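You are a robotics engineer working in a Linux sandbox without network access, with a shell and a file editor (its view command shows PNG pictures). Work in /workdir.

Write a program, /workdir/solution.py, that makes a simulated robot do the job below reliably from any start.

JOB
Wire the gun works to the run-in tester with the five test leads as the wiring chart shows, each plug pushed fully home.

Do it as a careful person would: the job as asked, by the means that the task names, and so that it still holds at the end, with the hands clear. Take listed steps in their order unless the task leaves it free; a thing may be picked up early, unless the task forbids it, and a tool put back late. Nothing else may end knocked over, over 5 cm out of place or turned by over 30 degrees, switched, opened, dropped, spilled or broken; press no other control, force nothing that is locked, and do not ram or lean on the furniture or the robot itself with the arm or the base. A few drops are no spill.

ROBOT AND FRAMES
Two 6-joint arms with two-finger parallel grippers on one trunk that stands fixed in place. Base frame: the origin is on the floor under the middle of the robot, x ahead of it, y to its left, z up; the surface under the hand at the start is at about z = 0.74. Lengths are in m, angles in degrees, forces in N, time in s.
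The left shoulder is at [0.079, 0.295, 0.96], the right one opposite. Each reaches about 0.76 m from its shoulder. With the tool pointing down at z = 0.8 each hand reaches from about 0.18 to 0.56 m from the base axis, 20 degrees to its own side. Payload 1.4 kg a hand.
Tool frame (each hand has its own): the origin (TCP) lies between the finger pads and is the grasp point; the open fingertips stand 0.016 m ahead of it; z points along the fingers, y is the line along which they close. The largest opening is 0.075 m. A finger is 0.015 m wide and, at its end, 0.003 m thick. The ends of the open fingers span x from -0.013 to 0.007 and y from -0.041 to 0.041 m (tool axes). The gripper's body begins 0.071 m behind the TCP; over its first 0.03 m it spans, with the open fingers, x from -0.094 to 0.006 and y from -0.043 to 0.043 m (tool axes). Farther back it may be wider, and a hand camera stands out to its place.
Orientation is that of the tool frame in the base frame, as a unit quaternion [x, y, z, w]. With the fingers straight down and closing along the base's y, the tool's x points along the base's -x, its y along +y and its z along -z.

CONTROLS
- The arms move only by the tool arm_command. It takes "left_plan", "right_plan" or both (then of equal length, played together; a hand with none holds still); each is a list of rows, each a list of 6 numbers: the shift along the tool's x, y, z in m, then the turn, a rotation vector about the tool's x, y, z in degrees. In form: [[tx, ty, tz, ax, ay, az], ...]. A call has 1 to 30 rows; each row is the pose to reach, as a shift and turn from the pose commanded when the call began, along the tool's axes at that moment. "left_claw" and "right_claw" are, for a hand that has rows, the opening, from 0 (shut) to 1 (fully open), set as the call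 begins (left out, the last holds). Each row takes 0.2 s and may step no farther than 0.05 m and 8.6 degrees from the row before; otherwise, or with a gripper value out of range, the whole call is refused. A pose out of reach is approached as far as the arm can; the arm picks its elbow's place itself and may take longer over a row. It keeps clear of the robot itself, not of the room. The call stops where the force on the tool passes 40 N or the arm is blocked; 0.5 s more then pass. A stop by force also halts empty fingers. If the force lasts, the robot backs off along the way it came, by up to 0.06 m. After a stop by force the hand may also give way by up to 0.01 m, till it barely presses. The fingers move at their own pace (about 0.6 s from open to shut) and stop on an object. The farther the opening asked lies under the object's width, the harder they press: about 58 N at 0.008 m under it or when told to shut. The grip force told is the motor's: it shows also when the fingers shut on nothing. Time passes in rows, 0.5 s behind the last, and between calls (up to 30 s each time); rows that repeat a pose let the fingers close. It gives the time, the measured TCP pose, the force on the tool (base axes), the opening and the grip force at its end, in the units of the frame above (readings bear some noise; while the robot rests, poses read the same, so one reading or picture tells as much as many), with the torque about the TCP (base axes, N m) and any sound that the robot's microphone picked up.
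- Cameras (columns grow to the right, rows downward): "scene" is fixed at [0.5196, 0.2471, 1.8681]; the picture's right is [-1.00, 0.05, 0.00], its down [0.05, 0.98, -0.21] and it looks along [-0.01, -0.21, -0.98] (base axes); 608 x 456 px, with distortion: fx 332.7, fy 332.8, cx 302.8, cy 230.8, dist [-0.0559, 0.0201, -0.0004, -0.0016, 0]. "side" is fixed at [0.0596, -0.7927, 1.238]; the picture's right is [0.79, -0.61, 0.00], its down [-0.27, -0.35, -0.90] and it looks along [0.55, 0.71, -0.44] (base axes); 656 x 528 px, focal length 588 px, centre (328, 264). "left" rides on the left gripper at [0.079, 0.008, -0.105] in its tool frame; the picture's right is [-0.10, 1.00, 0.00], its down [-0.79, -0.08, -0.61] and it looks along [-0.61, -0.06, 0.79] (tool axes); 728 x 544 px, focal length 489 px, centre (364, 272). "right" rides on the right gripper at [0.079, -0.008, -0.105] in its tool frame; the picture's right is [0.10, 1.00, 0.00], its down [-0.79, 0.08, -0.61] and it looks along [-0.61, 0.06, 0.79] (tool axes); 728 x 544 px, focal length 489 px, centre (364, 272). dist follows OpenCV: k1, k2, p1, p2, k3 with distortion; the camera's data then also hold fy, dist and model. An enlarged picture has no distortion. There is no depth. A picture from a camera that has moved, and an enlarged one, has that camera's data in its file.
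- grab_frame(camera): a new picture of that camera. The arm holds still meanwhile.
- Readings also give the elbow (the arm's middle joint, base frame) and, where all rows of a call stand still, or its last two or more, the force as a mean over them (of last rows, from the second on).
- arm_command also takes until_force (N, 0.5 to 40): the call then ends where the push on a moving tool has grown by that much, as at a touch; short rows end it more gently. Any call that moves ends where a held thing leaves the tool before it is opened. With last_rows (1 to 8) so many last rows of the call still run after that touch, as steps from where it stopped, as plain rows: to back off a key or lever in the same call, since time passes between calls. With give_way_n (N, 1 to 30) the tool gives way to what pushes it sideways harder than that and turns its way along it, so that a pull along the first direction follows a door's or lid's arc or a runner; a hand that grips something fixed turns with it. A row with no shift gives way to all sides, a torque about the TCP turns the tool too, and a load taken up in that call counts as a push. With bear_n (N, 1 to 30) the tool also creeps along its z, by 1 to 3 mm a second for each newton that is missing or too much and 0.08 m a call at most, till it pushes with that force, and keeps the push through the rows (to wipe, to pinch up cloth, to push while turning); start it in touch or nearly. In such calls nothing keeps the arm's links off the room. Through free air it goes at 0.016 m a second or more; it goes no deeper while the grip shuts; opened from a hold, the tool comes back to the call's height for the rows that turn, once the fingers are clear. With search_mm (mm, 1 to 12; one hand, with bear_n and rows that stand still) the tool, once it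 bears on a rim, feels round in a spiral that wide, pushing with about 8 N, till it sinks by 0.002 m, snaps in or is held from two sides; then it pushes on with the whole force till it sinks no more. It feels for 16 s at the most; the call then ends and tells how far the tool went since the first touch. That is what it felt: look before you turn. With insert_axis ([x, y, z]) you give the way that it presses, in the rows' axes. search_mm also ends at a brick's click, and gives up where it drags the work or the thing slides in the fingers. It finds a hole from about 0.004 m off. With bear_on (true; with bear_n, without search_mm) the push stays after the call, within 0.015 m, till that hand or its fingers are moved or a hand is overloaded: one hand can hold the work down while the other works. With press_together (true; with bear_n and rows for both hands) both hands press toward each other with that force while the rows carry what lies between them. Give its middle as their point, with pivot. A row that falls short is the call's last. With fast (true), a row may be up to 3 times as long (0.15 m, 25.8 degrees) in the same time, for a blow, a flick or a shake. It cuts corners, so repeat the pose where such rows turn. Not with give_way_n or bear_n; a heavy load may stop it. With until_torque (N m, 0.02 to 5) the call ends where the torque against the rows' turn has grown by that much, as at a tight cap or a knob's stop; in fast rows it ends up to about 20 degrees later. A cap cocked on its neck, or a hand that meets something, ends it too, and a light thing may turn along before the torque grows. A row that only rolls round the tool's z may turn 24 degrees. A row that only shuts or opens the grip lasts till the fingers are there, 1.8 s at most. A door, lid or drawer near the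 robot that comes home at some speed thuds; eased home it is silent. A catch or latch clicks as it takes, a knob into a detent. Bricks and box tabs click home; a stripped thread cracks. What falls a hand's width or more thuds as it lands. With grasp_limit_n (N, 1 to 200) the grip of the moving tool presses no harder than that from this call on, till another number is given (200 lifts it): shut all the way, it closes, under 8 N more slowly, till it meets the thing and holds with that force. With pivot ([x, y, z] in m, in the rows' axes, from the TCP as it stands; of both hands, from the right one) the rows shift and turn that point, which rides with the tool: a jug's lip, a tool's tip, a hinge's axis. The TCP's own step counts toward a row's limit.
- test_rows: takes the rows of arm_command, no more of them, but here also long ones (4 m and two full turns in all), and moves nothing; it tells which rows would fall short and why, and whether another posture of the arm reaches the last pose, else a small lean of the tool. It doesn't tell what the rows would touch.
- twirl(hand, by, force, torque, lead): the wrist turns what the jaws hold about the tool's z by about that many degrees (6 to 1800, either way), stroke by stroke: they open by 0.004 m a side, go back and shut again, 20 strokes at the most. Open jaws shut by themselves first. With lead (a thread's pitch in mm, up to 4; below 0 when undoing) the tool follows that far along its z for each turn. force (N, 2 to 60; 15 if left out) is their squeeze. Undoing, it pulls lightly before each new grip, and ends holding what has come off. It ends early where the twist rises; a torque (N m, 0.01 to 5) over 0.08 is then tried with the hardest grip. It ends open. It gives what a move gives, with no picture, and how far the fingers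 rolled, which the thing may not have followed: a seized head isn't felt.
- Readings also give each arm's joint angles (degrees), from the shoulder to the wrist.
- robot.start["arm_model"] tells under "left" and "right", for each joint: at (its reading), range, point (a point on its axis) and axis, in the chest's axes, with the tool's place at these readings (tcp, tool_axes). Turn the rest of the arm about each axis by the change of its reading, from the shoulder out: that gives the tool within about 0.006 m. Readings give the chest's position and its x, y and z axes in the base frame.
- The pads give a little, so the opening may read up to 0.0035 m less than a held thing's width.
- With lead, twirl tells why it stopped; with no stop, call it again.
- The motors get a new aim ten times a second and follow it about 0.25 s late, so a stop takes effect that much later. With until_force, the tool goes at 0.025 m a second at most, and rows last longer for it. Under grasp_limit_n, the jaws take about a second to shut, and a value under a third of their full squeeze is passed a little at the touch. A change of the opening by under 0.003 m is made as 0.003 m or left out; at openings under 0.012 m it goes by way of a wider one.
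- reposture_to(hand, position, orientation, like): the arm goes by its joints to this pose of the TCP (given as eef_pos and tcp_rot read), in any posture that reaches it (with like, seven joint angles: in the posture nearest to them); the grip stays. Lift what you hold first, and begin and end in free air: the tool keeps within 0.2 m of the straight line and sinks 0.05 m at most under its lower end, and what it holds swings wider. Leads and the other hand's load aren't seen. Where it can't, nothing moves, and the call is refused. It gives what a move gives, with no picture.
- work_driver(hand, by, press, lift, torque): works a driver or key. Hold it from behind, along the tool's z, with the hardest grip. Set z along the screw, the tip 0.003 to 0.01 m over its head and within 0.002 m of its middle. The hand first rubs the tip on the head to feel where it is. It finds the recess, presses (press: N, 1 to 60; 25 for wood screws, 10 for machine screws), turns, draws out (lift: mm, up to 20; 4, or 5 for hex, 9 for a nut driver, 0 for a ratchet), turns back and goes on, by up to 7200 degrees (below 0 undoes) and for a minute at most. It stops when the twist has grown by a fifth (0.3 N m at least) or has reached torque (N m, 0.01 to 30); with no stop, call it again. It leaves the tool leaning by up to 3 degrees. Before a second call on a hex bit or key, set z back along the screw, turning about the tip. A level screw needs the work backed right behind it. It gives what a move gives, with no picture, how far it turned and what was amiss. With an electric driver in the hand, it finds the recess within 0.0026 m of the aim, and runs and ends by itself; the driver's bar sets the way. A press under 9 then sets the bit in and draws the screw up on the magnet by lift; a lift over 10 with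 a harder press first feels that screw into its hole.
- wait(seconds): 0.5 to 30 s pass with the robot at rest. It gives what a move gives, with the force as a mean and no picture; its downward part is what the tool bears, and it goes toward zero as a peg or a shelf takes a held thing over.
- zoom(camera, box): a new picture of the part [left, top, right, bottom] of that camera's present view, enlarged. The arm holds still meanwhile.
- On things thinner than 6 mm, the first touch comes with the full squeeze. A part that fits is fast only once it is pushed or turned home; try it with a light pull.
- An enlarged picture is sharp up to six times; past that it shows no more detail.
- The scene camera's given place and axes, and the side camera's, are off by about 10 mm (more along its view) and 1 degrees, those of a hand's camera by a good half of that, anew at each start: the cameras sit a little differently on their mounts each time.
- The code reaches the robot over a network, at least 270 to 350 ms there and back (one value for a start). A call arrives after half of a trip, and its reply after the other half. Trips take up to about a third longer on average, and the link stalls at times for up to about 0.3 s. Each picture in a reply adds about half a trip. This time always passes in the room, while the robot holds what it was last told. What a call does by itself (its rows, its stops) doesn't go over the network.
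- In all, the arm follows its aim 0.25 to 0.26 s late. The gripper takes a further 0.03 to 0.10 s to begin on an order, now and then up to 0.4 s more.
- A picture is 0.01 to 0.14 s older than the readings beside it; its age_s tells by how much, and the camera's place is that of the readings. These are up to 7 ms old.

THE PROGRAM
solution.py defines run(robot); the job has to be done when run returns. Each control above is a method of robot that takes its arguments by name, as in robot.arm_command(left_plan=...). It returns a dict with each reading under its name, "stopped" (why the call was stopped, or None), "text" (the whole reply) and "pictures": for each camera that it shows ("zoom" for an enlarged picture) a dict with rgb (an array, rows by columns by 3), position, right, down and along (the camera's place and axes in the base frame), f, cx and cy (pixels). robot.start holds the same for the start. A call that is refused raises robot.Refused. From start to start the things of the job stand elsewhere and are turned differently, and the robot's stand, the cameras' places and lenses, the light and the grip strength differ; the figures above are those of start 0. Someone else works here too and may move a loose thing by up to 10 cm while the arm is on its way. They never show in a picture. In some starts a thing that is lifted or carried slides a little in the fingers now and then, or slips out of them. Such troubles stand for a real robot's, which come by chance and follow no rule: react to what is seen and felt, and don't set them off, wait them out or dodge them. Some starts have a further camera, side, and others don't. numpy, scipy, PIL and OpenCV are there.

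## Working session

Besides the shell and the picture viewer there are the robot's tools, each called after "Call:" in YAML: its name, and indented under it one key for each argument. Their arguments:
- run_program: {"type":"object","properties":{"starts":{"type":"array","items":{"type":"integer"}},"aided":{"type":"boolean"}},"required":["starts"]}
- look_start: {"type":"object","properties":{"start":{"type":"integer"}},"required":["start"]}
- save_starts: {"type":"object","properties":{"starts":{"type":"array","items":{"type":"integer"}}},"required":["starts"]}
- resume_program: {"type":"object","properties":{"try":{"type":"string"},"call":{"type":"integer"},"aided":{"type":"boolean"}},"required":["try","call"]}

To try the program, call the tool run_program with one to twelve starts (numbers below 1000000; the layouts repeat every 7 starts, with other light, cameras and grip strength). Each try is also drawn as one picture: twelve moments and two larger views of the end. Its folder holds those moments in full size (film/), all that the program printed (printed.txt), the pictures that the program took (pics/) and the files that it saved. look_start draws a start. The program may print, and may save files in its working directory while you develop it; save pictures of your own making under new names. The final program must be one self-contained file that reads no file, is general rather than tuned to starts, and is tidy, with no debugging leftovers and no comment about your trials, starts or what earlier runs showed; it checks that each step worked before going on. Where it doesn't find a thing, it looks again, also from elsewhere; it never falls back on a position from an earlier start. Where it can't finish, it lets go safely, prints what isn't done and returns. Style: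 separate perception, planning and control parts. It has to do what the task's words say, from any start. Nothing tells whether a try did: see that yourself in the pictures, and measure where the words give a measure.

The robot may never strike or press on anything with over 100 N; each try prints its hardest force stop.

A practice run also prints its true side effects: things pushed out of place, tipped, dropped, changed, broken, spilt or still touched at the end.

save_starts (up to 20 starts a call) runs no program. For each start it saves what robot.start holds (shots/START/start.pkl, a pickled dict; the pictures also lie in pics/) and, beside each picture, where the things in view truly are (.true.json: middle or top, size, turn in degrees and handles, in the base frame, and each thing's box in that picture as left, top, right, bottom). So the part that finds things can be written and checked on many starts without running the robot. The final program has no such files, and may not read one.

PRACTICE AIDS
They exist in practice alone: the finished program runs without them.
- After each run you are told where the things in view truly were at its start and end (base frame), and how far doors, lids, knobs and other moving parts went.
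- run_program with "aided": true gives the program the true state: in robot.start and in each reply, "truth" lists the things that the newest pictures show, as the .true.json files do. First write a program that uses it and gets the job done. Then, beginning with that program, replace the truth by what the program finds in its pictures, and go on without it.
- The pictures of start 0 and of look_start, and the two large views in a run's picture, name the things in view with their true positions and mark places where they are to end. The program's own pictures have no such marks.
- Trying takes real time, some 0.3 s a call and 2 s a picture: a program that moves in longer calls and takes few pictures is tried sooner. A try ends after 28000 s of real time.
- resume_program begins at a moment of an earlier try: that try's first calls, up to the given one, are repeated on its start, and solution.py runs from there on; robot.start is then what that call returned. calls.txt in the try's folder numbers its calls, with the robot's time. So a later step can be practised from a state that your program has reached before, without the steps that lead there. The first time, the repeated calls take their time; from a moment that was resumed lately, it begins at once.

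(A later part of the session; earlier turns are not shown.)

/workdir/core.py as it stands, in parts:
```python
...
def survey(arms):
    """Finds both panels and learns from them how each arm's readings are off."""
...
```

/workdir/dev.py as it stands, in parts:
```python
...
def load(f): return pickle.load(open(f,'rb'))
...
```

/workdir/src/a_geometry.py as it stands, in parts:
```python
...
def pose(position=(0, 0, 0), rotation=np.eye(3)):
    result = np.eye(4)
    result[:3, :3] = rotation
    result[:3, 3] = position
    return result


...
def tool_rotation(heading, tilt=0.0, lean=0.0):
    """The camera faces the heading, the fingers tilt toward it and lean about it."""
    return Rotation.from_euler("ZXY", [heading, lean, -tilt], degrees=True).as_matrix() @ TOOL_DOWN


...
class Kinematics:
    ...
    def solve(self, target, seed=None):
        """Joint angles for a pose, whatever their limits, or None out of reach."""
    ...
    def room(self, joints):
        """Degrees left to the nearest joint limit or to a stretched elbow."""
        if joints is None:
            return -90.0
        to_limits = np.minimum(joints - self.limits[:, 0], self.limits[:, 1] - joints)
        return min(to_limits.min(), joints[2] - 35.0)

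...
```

Call:
run_program:
  starts: [0,1,2,3,4,5,6]

```text
start 0: the program crashed; ended at 119 s after 71 calls; force stops 0; side effects: none; picture: runs/016_start0/film.png
truly, at the start (base frame, m): brown test lead middle [0.541, -0.326, 0.743]; brown plug middle [0.388, -0.349, 0.747], turned 36.0 degrees; brown plug middle [0.388, -0.301, 0.747], turned 40.0 degrees; blue test lead middle [0.532, 0.314, 0.749]; blue plug middle [0.389, 0.269, 0.747], turned 49.0 degrees; blue plug middle [0.378, 0.316, 0.747], turned 11.0 degrees; green test lead middle [0.62, 0.291, 0.743]; green plug middle [0.465, 0.284, 0.747], turned 59.0 degrees; green plug middle [0.471, 0.332, 0.747], turned 52.0 degrees; red test lead middle [0.546, -0.43, 0.743]; red plug middle [0.392, -0.436, 0.747], turned -27.0 degrees; red plug middle [0.397, -0.388, 0.747], turned -69.0 degrees; yellow test lead middle [0.63, 0.448, 0.743]; yellow plug middle [0.48, 0.416, 0.747], turned 3.0 degrees; yellow plug middle [0.477, 0.464, 0.747], turned -59.0 degrees; wiring chart middle [0.692, 0.004, 0.907], turned -89.0 degrees
truly, at the end (base frame, m): brown test lead middle [0.541, -0.326, 0.743]; brown plug middle [0.388, -0.349, 0.747], turned 36.0 degrees; brown plug middle [0.388, -0.301, 0.747], turned 40.0 degrees; blue test lead middle [0.532, 0.314, 0.749]; blue plug middle [0.389, 0.269, 0.747], turned 49.0 degrees; blue plug middle [0.378, 0.316, 0.747], turned 11.0 degrees; green test lead middle [0.62, 0.291, 0.743]; green plug middle [0.465, 0.284, 0.747], turned 59.0 degrees; green plug middle [0.471, 0.332, 0.747], turned 52.0 degrees; red test lead middle [0.546, -0.43, 0.743]; red plug middle [0.392, -0.436, 0.747], turned -27.0 degrees; red plug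 middle [0.397, -0.388, 0.747], turned -69.0 degrees; yellow test lead middle [0.63, 0.448, 0.743]; yellow plug middle [0.48, 0.416, 0.747], turned 3.0 degrees; yellow plug middle [0.477, 0.464, 0.747], turned -59.0 degrees
Traceback (most recent call last):
  File "solution.py", line 7, in run
    for h in HANDS: scan(arms[h],b);park(arms[h])
                    ~~~~^^^^^^^^^^^
  File "/workdir/core.py", line 1015, in scan
    arm.travel(pose([x, arm.side * y, z], tool_rotation(0, tilt)), opening=opening)
    ~~~~~~~~~~^^^^^^^^^^^^^^^^^^^^^^^^^^^^^^^^^^^^^^^^^^^^^^^^^^^^^^^^^^^^^^^^^^^^^
  File "/workdir/core.py", line 871, in travel
    self.move(*(start + end if self.path(start + end, 0.22) else start + [easy] + end), opening=opening)
    ~~~~~~~~~^^^^^^^^^^^^^^^^^^^^^^^^^^^^^^^^^^^^^^^^^^^^^^^^^^^^^^^^^^^^^^^^^^^^^^^^^^^^^^^^^^^^^^^^^^^
  File "/workdir/core.py", line 860, in move
    raise Setback(f"the {self.hand} hand cannot reach its goal")
core.Setback: the right hand cannot reach its goal

start 1: the program crashed; ended at 118 s after 71 calls; force stops 0; side effects: none; picture: runs/016_start1/film.png
truly, at the start (base frame, m): brown test lead middle [0.588, -0.315, 0.743]; brown plug middle [0.441, -0.362, 0.747], turned 45.0 degrees; brown plug middle [0.433, -0.315, 0.747], turned 49.0 degrees; blue test lead middle [0.534, 0.293, 0.743]; blue plug middle [0.43, 0.186, 0.747], turned -42.0 degrees; blue plug middle [0.429, 0.234, 0.747], turned -5.0 degrees; green test lead middle [0.581, 0.413, 0.743]; green plug middle [0.438, 0.356, 0.747], turned 50.0 degrees; green plug middle [0.427, 0.403, 0.747], turned 54.0 degrees; red test lead middle [0.526, -0.542, 0.743]; red plug middle [0.389, -0.473, 0.747], turned 33.0 degrees; red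 plug middle [0.417, -0.434, 0.747], turned -72.0 degrees; yellow test lead middle [0.522, 0.527, 0.743]; yellow plug middle [0.381, 0.464, 0.747], turned 15.0 degrees; yellow plug middle [0.368, 0.51, 0.747], turned -47.0 degrees
truly, at the end (base frame, m): brown test lead middle [0.588, -0.315, 0.743]; brown plug middle [0.441, -0.362, 0.747], turned 45.0 degrees; brown plug middle [0.433, -0.315, 0.747], turned 49.0 degrees; blue test lead middle [0.534, 0.293, 0.743]; blue plug middle [0.43, 0.186, 0.747], turned -42.0 degrees; blue plug middle [0.429, 0.234, 0.747], turned -5.0 degrees; green test lead middle [0.581, 0.413, 0.743]; green plug middle [0.438, 0.356, 0.747], turned 50.0 degrees; green plug middle [0.427, 0.403, 0.747], turned 54.0 degrees; red test lead middle [0.526, -0.542, 0.743]; red plug middle [0.389, -0.473, 0.747], turned 33.0 degrees; red plug middle [0.417, -0.434, 0.747], turned -72.0 degrees; yellow test lead middle [0.522, 0.527, 0.743]; yellow plug middle [0.381, 0.464, 0.747], turned 15.0 degrees; yellow plug middle [0.368, 0.51, 0.747], turned -47.0 degrees
Traceback (most recent call last):
  File "solution.py", line 7, in run
    for h in HANDS: scan(arms[h],b);park(arms[h])
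                    ~~~~^^^^^^^^^^^
  File "/workdir/core.py", line 1015, in scan
    arm.travel(pose([x, arm.side * y, z], tool_rotation(0, tilt)), opening=opening)
    ~~~~~~~~~~^^^^^^^^^^^^^^^^^^^^^^^^^^^^^^^^^^^^^^^^^^^^^^^^^^^^^^^^^^^^^^^^^^^^^
  File "/workdir/core.py", line 871, in travel
    self.move(*(start + end if self.path(start + end, 0.22) else start + [easy] + end), opening=opening)
    ~~~~~~~~~^^^^^^^^^^^^^^^^^^^^^^^^^^^^^^^^^^^^^^^^^^^^^^^^^^^^^^^^^^^^^^^^^^^^^^^^^^^^^^^^^^^^^^^^^^^
  File "/workdir/core.py", line 860, in move
    raise Setback(f"the {self.hand} hand cannot reach its goal")
core.Setback: the right hand cannot reach its goal

start 2: the program crashed; ended at 103 s after 60 calls; force stops 0; side effects: none; picture: runs/016_start2/film.png
truly, at the start (base frame, m): brown test lead middle [0.493, -0.415, 0.744]; brown plug middle [0.361, -0.371, 0.747], turned -52.0 degrees; brown plug middle [0.384, -0.329, 0.747], turned -39.0 degrees; blue test lead middle [0.566, 0.3, 0.743]; blue plug middle [0.406, 0.311, 0.747], turned 83.0 degrees; blue plug middle [0.43, 0.356, 0.747], turned -10.0 degrees; green test lead middle [0.678, 0.343, 0.743]; green plug middle [0.529, 0.302, 0.747], turned 20.0 degrees; green plug middle [0.524, 0.36, 0.747], turned 68.0 degrees; red test lead middle [0.688, -0.357, 0.743]; red plug middle [0.572, -0.459, 0.747], turned 65.0 degrees; red plug middle [0.546, -0.419, 0.747], turned -137.0 degrees; yellow test lead middle [0.536, 0.412, 0.743]; yellow plug middle [0.381, 0.44, 0.747], turned -57.0 degrees; yellow plug middle [0.408, 0.48, 0.747], turned -9.0 degrees
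truly, at the end (base frame, m): brown test lead middle [0.493, -0.415, 0.744]; brown plug middle [0.361, -0.371, 0.747], turned -52.0 degrees; brown plug middle [0.384, -0.329, 0.747], turned -39.0 degrees; blue test lead middle [0.566, 0.3, 0.743]; blue plug middle [0.406, 0.311, 0.747], turned 83.0 degrees; blue plug middle [0.43, 0.356, 0.747], turned -10.0 degrees; green test lead middle [0.678, 0.343, 0.743]; green plug middle [0.529, 0.302, 0.747], turned 20.0 degrees; green plug middle [0.524, 0.36, 0.747], turned 68.0 degrees; red test lead middle [0.688, -0.357, 0.743]; red plug middle [0.572, -0.459, 0.747], turned 65.0 degrees; red plug middle [0.546, -0.419, 0.747], turned -137.0 degrees; yellow test lead middle [0.536, 0.412, 0.743]; yellow plug middle [0.381, 0.44, 0.747], turned -57.0 degrees; yellow plug middle [0.408, 0.48, 0.747], turned -9.0 degrees
Traceback (most recent call last):
  File "solution.py", line 7, in run
    for h in HANDS: scan(arms[h],b);park(arms[h])
                    ~~~~^^^^^^^^^^^
  File "/workdir/core.py", line 1015, in scan
    arm.travel(pose([x, arm.side * y, z], tool_rotation(0, tilt)), opening=opening)
    ~~~~~~~~~~^^^^^^^^^^^^^^^^^^^^^^^^^^^^^^^^^^^^^^^^^^^^^^^^^^^^^^^^^^^^^^^^^^^^^
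  File "/workdir/core.py", line 871, in travel
    self.move(*(start + end if self.path(start + end, 0.22) else start + [easy] + end), opening=opening)
    ~~~~~~~~~^^^^^^^^^^^^^^^^^^^^^^^^^^^^^^^^^^^^^^^^^^^^^^^^^^^^^^^^^^^^^^^^^^^^^^^^^^^^^^^^^^^^^^^^^^^
  File "/workdir/core.py", line 860, in move
    raise Setback(f"the {self.hand} hand cannot reach its goal")
core.Setback: the left hand cannot reach its goal

start 3: the program crashed; ended at 100 s after 60 calls; force stops 0; side effects: none; picture: runs/016_start3/film.png
truly, at the start (base frame, m): brown test lead middle [0.571, -0.321, 0.743]; brown plug middle [0.42, -0.353, 0.747], turned 39.0 degrees; brown plug middle [0.418, -0.305, 0.747], turned 43.0 degrees; blue test lead middle [0.571, 0.308, 0.743]; blue plug middle [0.418, 0.323, 0.747], turned 7.0 degrees; blue plug middle [0.43, 0.37, 0.747], turned 64.0 degrees; green test lead middle [0.68, 0.399, 0.744]; green plug middle [0.527, 0.371, 0.747], turned 114.0 degrees; green plug middle [0.528, 0.419, 0.747], turned 18.0 degrees; red test lead middle [0.656, -0.408, 0.743]; red plug middle [0.532, -0.5, 0.747], turned 7.0 degrees; red plug middle [0.51, -0.457, 0.747], turned -35.0 degrees; yellow test lead middle [0.616, 0.459, 0.743]; yellow plug middle [0.465, 0.484, 0.747], turned -25.0 degrees; yellow plug middle [0.478, 0.53, 0.747], turned -109.0 degrees
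truly, at the end (base frame, m): brown test lead middle [0.571, -0.321, 0.743]; brown plug middle [0.42, -0.353, 0.747], turned 39.0 degrees; brown plug middle [0.418, -0.305, 0.747], turned 43.0 degrees; blue test lead middle [0.571, 0.308, 0.743]; blue plug middle [0.418, 0.323, 0.747], turned 7.0 degrees; blue plug middle [0.43, 0.37, 0.747], turned 64.0 degrees; green test lead middle [0.68, 0.399, 0.744]; green plug middle [0.527, 0.371, 0.747], turned 114.0 degrees; green plug middle [0.528, 0.419, 0.747], turned 18.0 degrees; red test lead middle [0.656, -0.408, 0.743]; red plug middle [0.532, -0.5, 0.747], turned 7.0 degrees; red plug middle [0.51, -0.457, 0.747], turned -35.0 degrees; yellow test lead middle [0.616, 0.459, 0.743]; yellow plug middle [0.465, 0.484, 0.747], turned -25.0 degrees; yellow plug middle [0.478, 0.53, 0.747], turned -109.0 degrees
Traceback (most recent call last):
  File "solution.py", line 7, in run
    for h in HANDS: scan(arms[h],b);park(arms[h])
                    ~~~~^^^^^^^^^^^
  File "/workdir/core.py", line 1015, in scan
    arm.travel(pose([x, arm.side * y, z], tool_rotation(0, tilt)), opening=opening)
    ~~~~~~~~~~^^^^^^^^^^^^^^^^^^^^^^^^^^^^^^^^^^^^^^^^^^^^^^^^^^^^^^^^^^^^^^^^^^^^^
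  File "/workdir/core.py", line 871, in travel
    self.move(*(start + end if self.path(start + end, 0.22) else start + [easy] + end), opening=opening)
    ~~~~~~~~~^^^^^^^^^^^^^^^^^^^^^^^^^^^^^^^^^^^^^^^^^^^^^^^^^^^^^^^^^^^^^^^^^^^^^^^^^^^^^^^^^^^^^^^^^^^
  File "/workdir/core.py", line 860, in move
    raise Setback(f"the {self.hand} hand cannot reach its goal")
core.Setback: the left hand cannot reach its goal

start 4: the program crashed; ended at 101 s after 60 calls; force stops 0; side effects: none; picture: runs/016_start4/film.png
truly, at the start (base frame, m): brown test lead middle [0.572, -0.324, 0.743]; brown plug middle [0.429, -0.337, 0.747], turned -23.0 degrees; brown plug middle [0.418, -0.29, 0.747], turned 113.0 degrees; blue test lead middle [0.535, 0.282, 0.744]; blue plug middle [0.379, 0.269, 0.747], turned -128.0 degrees; blue plug middle [0.401, 0.312, 0.747], turned -3.0 degrees; green test lead middle [0.557, 0.35, 0.743]; green plug middle [0.407, 0.385, 0.747], turned 26.0 degrees; green plug middle [0.425, 0.43, 0.747], turned 19.0 degrees; red test lead middle [0.587, -0.445, 0.743]; red plug middle [0.442, -0.499, 0.747], turned -9.0 degrees; red plug middle [0.433, -0.452, 0.747], turned -51.0 degrees; yellow test lead middle [0.622, 0.45, 0.743]; yellow plug middle [0.485, 0.521, 0.747], turned -36.0 degrees; yellow plug middle [0.513, 0.56, 0.747], turned -99.0 degrees
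truly, at the end (base frame, m): brown test lead middle [0.572, -0.324, 0.743]; brown plug middle [0.429, -0.337, 0.747], turned -23.0 degrees; brown plug middle [0.418, -0.29, 0.747], turned 113.0 degrees; blue test lead middle [0.535, 0.282, 0.744]; blue plug middle [0.379, 0.269, 0.747], turned -128.0 degrees; blue plug middle [0.401, 0.312, 0.747], turned -3.0 degrees; green test lead middle [0.557, 0.35, 0.743]; green plug middle [0.407, 0.385, 0.747], turned 26.0 degrees; green plug middle [0.425, 0.43, 0.747], turned 19.0 degrees; red test lead middle [0.587, -0.445, 0.743]; red plug middle [0.442, -0.499, 0.747], turned -9.0 degrees; red plug middle [0.433, -0.452, 0.747], turned -51.0 degrees; yellow test lead middle [0.622, 0.45, 0.743]; yellow plug middle [0.485, 0.521, 0.747], turned -36.0 degrees; yellow plug middle [0.513, 0.56, 0.747], turned -99.0 degrees
Traceback (most recent call last):
  File "solution.py", line 7, in run
    for h in HANDS: scan(arms[h],b);park(arms[h])
                    ~~~~^^^^^^^^^^^
  File "/workdir/core.py", line 1015, in scan
    arm.travel(pose([x, arm.side * y, z], tool_rotation(0, tilt)), opening=opening)
    ~~~~~~~~~~^^^^^^^^^^^^^^^^^^^^^^^^^^^^^^^^^^^^^^^^^^^^^^^^^^^^^^^^^^^^^^^^^^^^^
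  File "/workdir/core.py", line 871, in travel
    self.move(*(start + end if self.path(start + end, 0.22) else start + [easy] + end), opening=opening)
    ~~~~~~~~~^^^^^^^^^^^^^^^^^^^^^^^^^^^^^^^^^^^^^^^^^^^^^^^^^^^^^^^^^^^^^^^^^^^^^^^^^^^^^^^^^^^^^^^^^^^
  File "/workdir/core.py", line 860, in move
    raise Setback(f"the {self.hand} hand cannot reach its goal")
core.Setback: the left hand cannot reach its goal

start 5: the program crashed; ended at 116 s after 71 calls; force stops 0; side effects: none; picture: runs/016_start5/film.png
truly, at the start (base frame, m): brown test lead middle [0.557, -0.385, 0.743]; brown plug middle [0.406, -0.357, 0.747], turned 65.0 degrees; brown plug middle [0.421, -0.313, 0.747], turned 83.0 degrees; blue test lead middle [0.538, 0.199, 0.773]; blue plug middle [0.413, 0.241, 0.747], turned 74.0 degrees; blue plug middle [0.435, 0.284, 0.747], turned -42.0 degrees; green test lead middle [0.638, 0.323, 0.743]; green plug middle [0.484, 0.333, 0.747], turned 24.0 degrees; green plug middle [0.495, 0.38, 0.747], turned 28.0 degrees; red test lead middle [0.604, -0.435, 0.743]; red plug middle [0.459, -0.489, 0.747], turned 170.0 degrees; red plug middle [0.451, -0.443, 0.747], turned -6.0 degrees; yellow test lead middle [0.522, 0.546, 0.743]; yellow plug middle [0.377, 0.493, 0.747], turned 11.0 degrees; yellow plug middle [0.368, 0.54, 0.747], turned -51.0 degrees
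truly, at the end (base frame, m): brown test lead middle [0.557, -0.385, 0.743]; brown plug middle [0.406, -0.357, 0.747], turned 65.0 degrees; brown plug middle [0.421, -0.313, 0.747], turned 83.0 degrees; blue test lead middle [0.538, 0.199, 0.773]; blue plug middle [0.413, 0.241, 0.747], turned 74.0 degrees; blue plug middle [0.435, 0.284, 0.747], turned -42.0 degrees; green test lead middle [0.638, 0.323, 0.743]; green plug middle [0.484, 0.333, 0.747], turned 24.0 degrees; green plug middle [0.495, 0.38, 0.747], turned 28.0 degrees; red test lead middle [0.604, -0.435, 0.743]; red plug middle [0.459, -0.489, 0.747], turned 170.0 degrees; red plug middle [0.451, -0.443, 0.747], turned -6.0 degrees; yellow test lead middle [0.522, 0.546, 0.743]; yellow plug middle [0.377, 0.493, 0.747], turned 11.0 degrees; yellow plug middle [0.368, 0.54, 0.747], turned -51.0 degrees
Traceback (most recent call last):
  File "solution.py", line 7, in run
    for h in HANDS: scan(arms[h],b);park(arms[h])
                    ~~~~^^^^^^^^^^^
  File "/workdir/core.py", line 1015, in scan
    arm.travel(pose([x, arm.side * y, z], tool_rotation(0, tilt)), opening=opening)
    ~~~~~~~~~~^^^^^^^^^^^^^^^^^^^^^^^^^^^^^^^^^^^^^^^^^^^^^^^^^^^^^^^^^^^^^^^^^^^^^
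  File "/workdir/core.py", line 871, in travel
    self.move(*(start + end if self.path(start + end, 0.22) else start + [easy] + end), opening=opening)
    ~~~~~~~~~^^^^^^^^^^^^^^^^^^^^^^^^^^^^^^^^^^^^^^^^^^^^^^^^^^^^^^^^^^^^^^^^^^^^^^^^^^^^^^^^^^^^^^^^^^^
  File "/workdir/core.py", line 860, in move
    raise Setback(f"the {self.hand} hand cannot reach its goal")
core.Setback: the right hand cannot reach its goal

start 6: the program crashed; ended at 100 s after 60 calls; force stops 0; side effects: none; picture: runs/016_start6/film.png
truly, at the start (base frame, m): brown test lead middle [0.644, -0.363, 0.743]; brown plug middle [0.49, -0.355, 0.747], turned 46.0 degrees; brown plug middle [0.5, -0.308, 0.747], turned 166.0 degrees; blue test lead middle [0.517, 0.29, 0.743]; blue plug middle [0.419, 0.177, 0.747], turned -52.0 degrees; blue plug middle [0.42, 0.225, 0.747], turned -1.0 degrees; green test lead middle [0.553, 0.428, 0.743]; green plug middle [0.435, 0.329, 0.747], turned 36.0 degrees; green plug middle [0.409, 0.37, 0.747], turned -156.0 degrees; red test lead middle [0.513, -0.281, 0.773]; red plug middle [0.381, -0.337, 0.747], turned 53.0 degrees; red plug middle [0.375, -0.29, 0.747], turned 70.0 degrees; yellow test lead middle [0.544, 0.536, 0.743]; yellow plug middle [0.398, 0.483, 0.747], turned -152.0 degrees; yellow plug middle [0.39, 0.531, 0.747], turned -32.0 degrees; wiring chart middle [0.678, 0.004, 0.907], turned -95.0 degrees
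truly, at the end (base frame, m): brown test lead middle [0.644, -0.363, 0.743]; brown plug middle [0.49, -0.355, 0.747], turned 46.0 degrees; brown plug middle [0.5, -0.308, 0.747], turned 166.0 degrees; blue test lead middle [0.517, 0.29, 0.743]; blue plug middle [0.419, 0.177, 0.747], turned -52.0 degrees; blue plug middle [0.42, 0.225, 0.747], turned -1.0 degrees; green test lead middle [0.553, 0.428, 0.743]; green plug middle [0.435, 0.329, 0.747], turned 36.0 degrees; green plug middle [0.409, 0.37, 0.747], turned -156.0 degrees; red test lead middle [0.513, -0.281, 0.773]; red plug middle [0.381, -0.337, 0.747], turned 53.0 degrees; red plug middle [0.375, -0.29, 0.747], turned 70.0 degrees; yellow test lead middle [0.544, 0.536, 0.743]; yellow plug middle [0.398, 0.483, 0.747], turned -152.0 degrees; yellow plug middle [0.39, 0.531, 0.747], turned -32.0 degrees
Traceback (most recent call last):
  File "solution.py", line 7, in run
    for h in HANDS: scan(arms[h],b);park(arms[h])
                    ~~~~^^^^^^^^^^^
  File "/workdir/core.py", line 1015, in scan
    arm.travel(pose([x, arm.side * y, z], tool_rotation(0, tilt)), opening=opening)
    ~~~~~~~~~~^^^^^^^^^^^^^^^^^^^^^^^^^^^^^^^^^^^^^^^^^^^^^^^^^^^^^^^^^^^^^^^^^^^^^
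  File "/workdir/core.py", line 871, in travel
    self.move(*(start + end if self.path(start + end, 0.22) else start + [easy] + end), opening=opening)
    ~~~~~~~~~^^^^^^^^^^^^^^^^^^^^^^^^^^^^^^^^^^^^^^^^^^^^^^^^^^^^^^^^^^^^^^^^^^^^^^^^^^^^^^^^^^^^^^^^^^^
  File "/workdir/core.py", line 860, in move
    raise Setback(f"the {self.hand} hand cannot reach its goal")
core.Setback: the left hand cannot reach its goal
```

```bash
cd /workdir; export OMP_NUM_THREADS=1; cat runs/016_start0/log.txt | tail -22 | cut -c1-150; python3 - <<'EOF'
from dev import *
_,_,st,m=load('runs/016_start2/survey.state');k=st['left']['kinematics']
for x,y,z,t,o in core.SCAN_POSES:
    q=k.solve(pose([x,y,z],tool_rotation(0,t)));print(x,y,z,t,q,k.room(q))
EOF
```

```text
  c51 picture 23
  c52 t=88.1 r n=8 [0.3952 0.0626 0.8579] [ 1.2 29.6 34.6] e=[-0.5  0.4 -2.8 -0.4  0.3  0.4] F=[ 2.5  1.9 -0.4] gap=0.075 g=0.1 
  c53 picture 24
  c54 t=91.1 r n=8 [0.4073 0.0658 0.8979] [-13.4  10.9  30.2] e=[-0.5 -0.1  1.3 -0.  -0.8  0.1] F=[-2.  -2.   0.8] gap=0.075 g=0.2 
  c55 picture 25
  c56 t=96.8 r n=15 [ 0.2704 -0.4598  0.9508] [-0.   0.3  0.2] e=[ 0.2 -0.3  0.8  0.2 -0.3 -0.1] F=[-2.8  2.3 -1.7] gap=0.075 g=0.1 
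STATE survey at call 56
  c57 t=100.3 l n=4 [0.2597 0.4207 0.941 ] [ 0.  -9.6 -0. ] e=[ 0.3  0.3  1.1 -0.  -0.4 -0.1] F=[-5.8 -0.8 -1.8] gap=0.075 g=0.0 
  c58 picture 26
  c59 t=102.7 l n=5 [0.3701 0.48   0.9698] [-0.3  0.   0.4] e=[ 0.3  0.5 -0.1  0.3 -0.1 -0.2] F=[2.9 0.6 0.4] gap=0.0 g=39.0 
  c60 picture 27
  c61 t=105.2 l n=5 [0.4691 0.4027 0.9706] [-0.1  3.5  0.3] e=[-0.3  1.9  0.7  0.2 -0.5 -0.3] F=[-5.5 -0.6 -2.2] gap=0.075 g=0.0 
  c62 picture 28
  c63 t=108.2 l n=8 [0.3801 0.1594 0.9675] [-0.2 -0.3 -0.2] e=[ 0.1 -1.5 -2.4 -0.2  0.3 -0.3] F=[ 1.7 -0.1  0.5] gap=0.0 g=40.4 
  c64 picture 29
  c65 t=110.6 l n=5 [0.279  0.102  0.9395] [ -0.3 -10.5   0.5] e=[-1.2  1.3 -0.6  0.5  0.5 -0.4] F=[ 0.8 -1.   0.1] gap=0.075 g=0.1 
  c66 picture 30
  c67 t=114.3 l n=11 [0.268  0.4567 0.9498] [ 0.1 -0.7  0.2] e=[-1.9 -3.1 -0.3  0.1  0.7  0.2] F=[-0.7 -1.2 -0.1] gap=0.075 g=0.0 
  c68 t=116.0 r n=4 [ 0.2608 -0.4215  0.9406] [ 0.  -9.6 -0. ] e=[ 1.2 -1.3  0.6 -0.1 -0.5  0.1] F=[ 3.2 -2.5  1.2] gap=0.075 g=0.1 
  c69 picture 31
  c70 t=118.4 r n=5 [ 0.3682 -0.4798  0.9711] [-0.2 -0.  -0.2] e=[-1.8 -0.5  1.1 -0.3 -0.  -0.3] F=[-3.3  3.1 -1.7] gap=0.0 g=39.5 
  c71 picture 32
0.26 0.42 0.94 -10 [-23.8341   9.1917 106.3475  73.6268  94.0253 -23.5005] 14.373160893087885
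0.37 0.48 0.97 0 [-26.9891  28.3432  71.3507  80.3091  90.0031 -26.978 ] 7.690871940271336
0.47 0.4 0.97 3 [-12.6866  45.8661  42.1647  89.0441  89.3451 -12.6587] -1.0440557633938
0.38 0.16 0.97 0 [21.0256 26.517  74.0611 79.4247 90.0035 21.0367] 8.575309644999308
0.28 0.1 0.94 -10 [34.3844 21.0932 91.1088 76.0795 84.374  33.9877] 11.920525487739255
```

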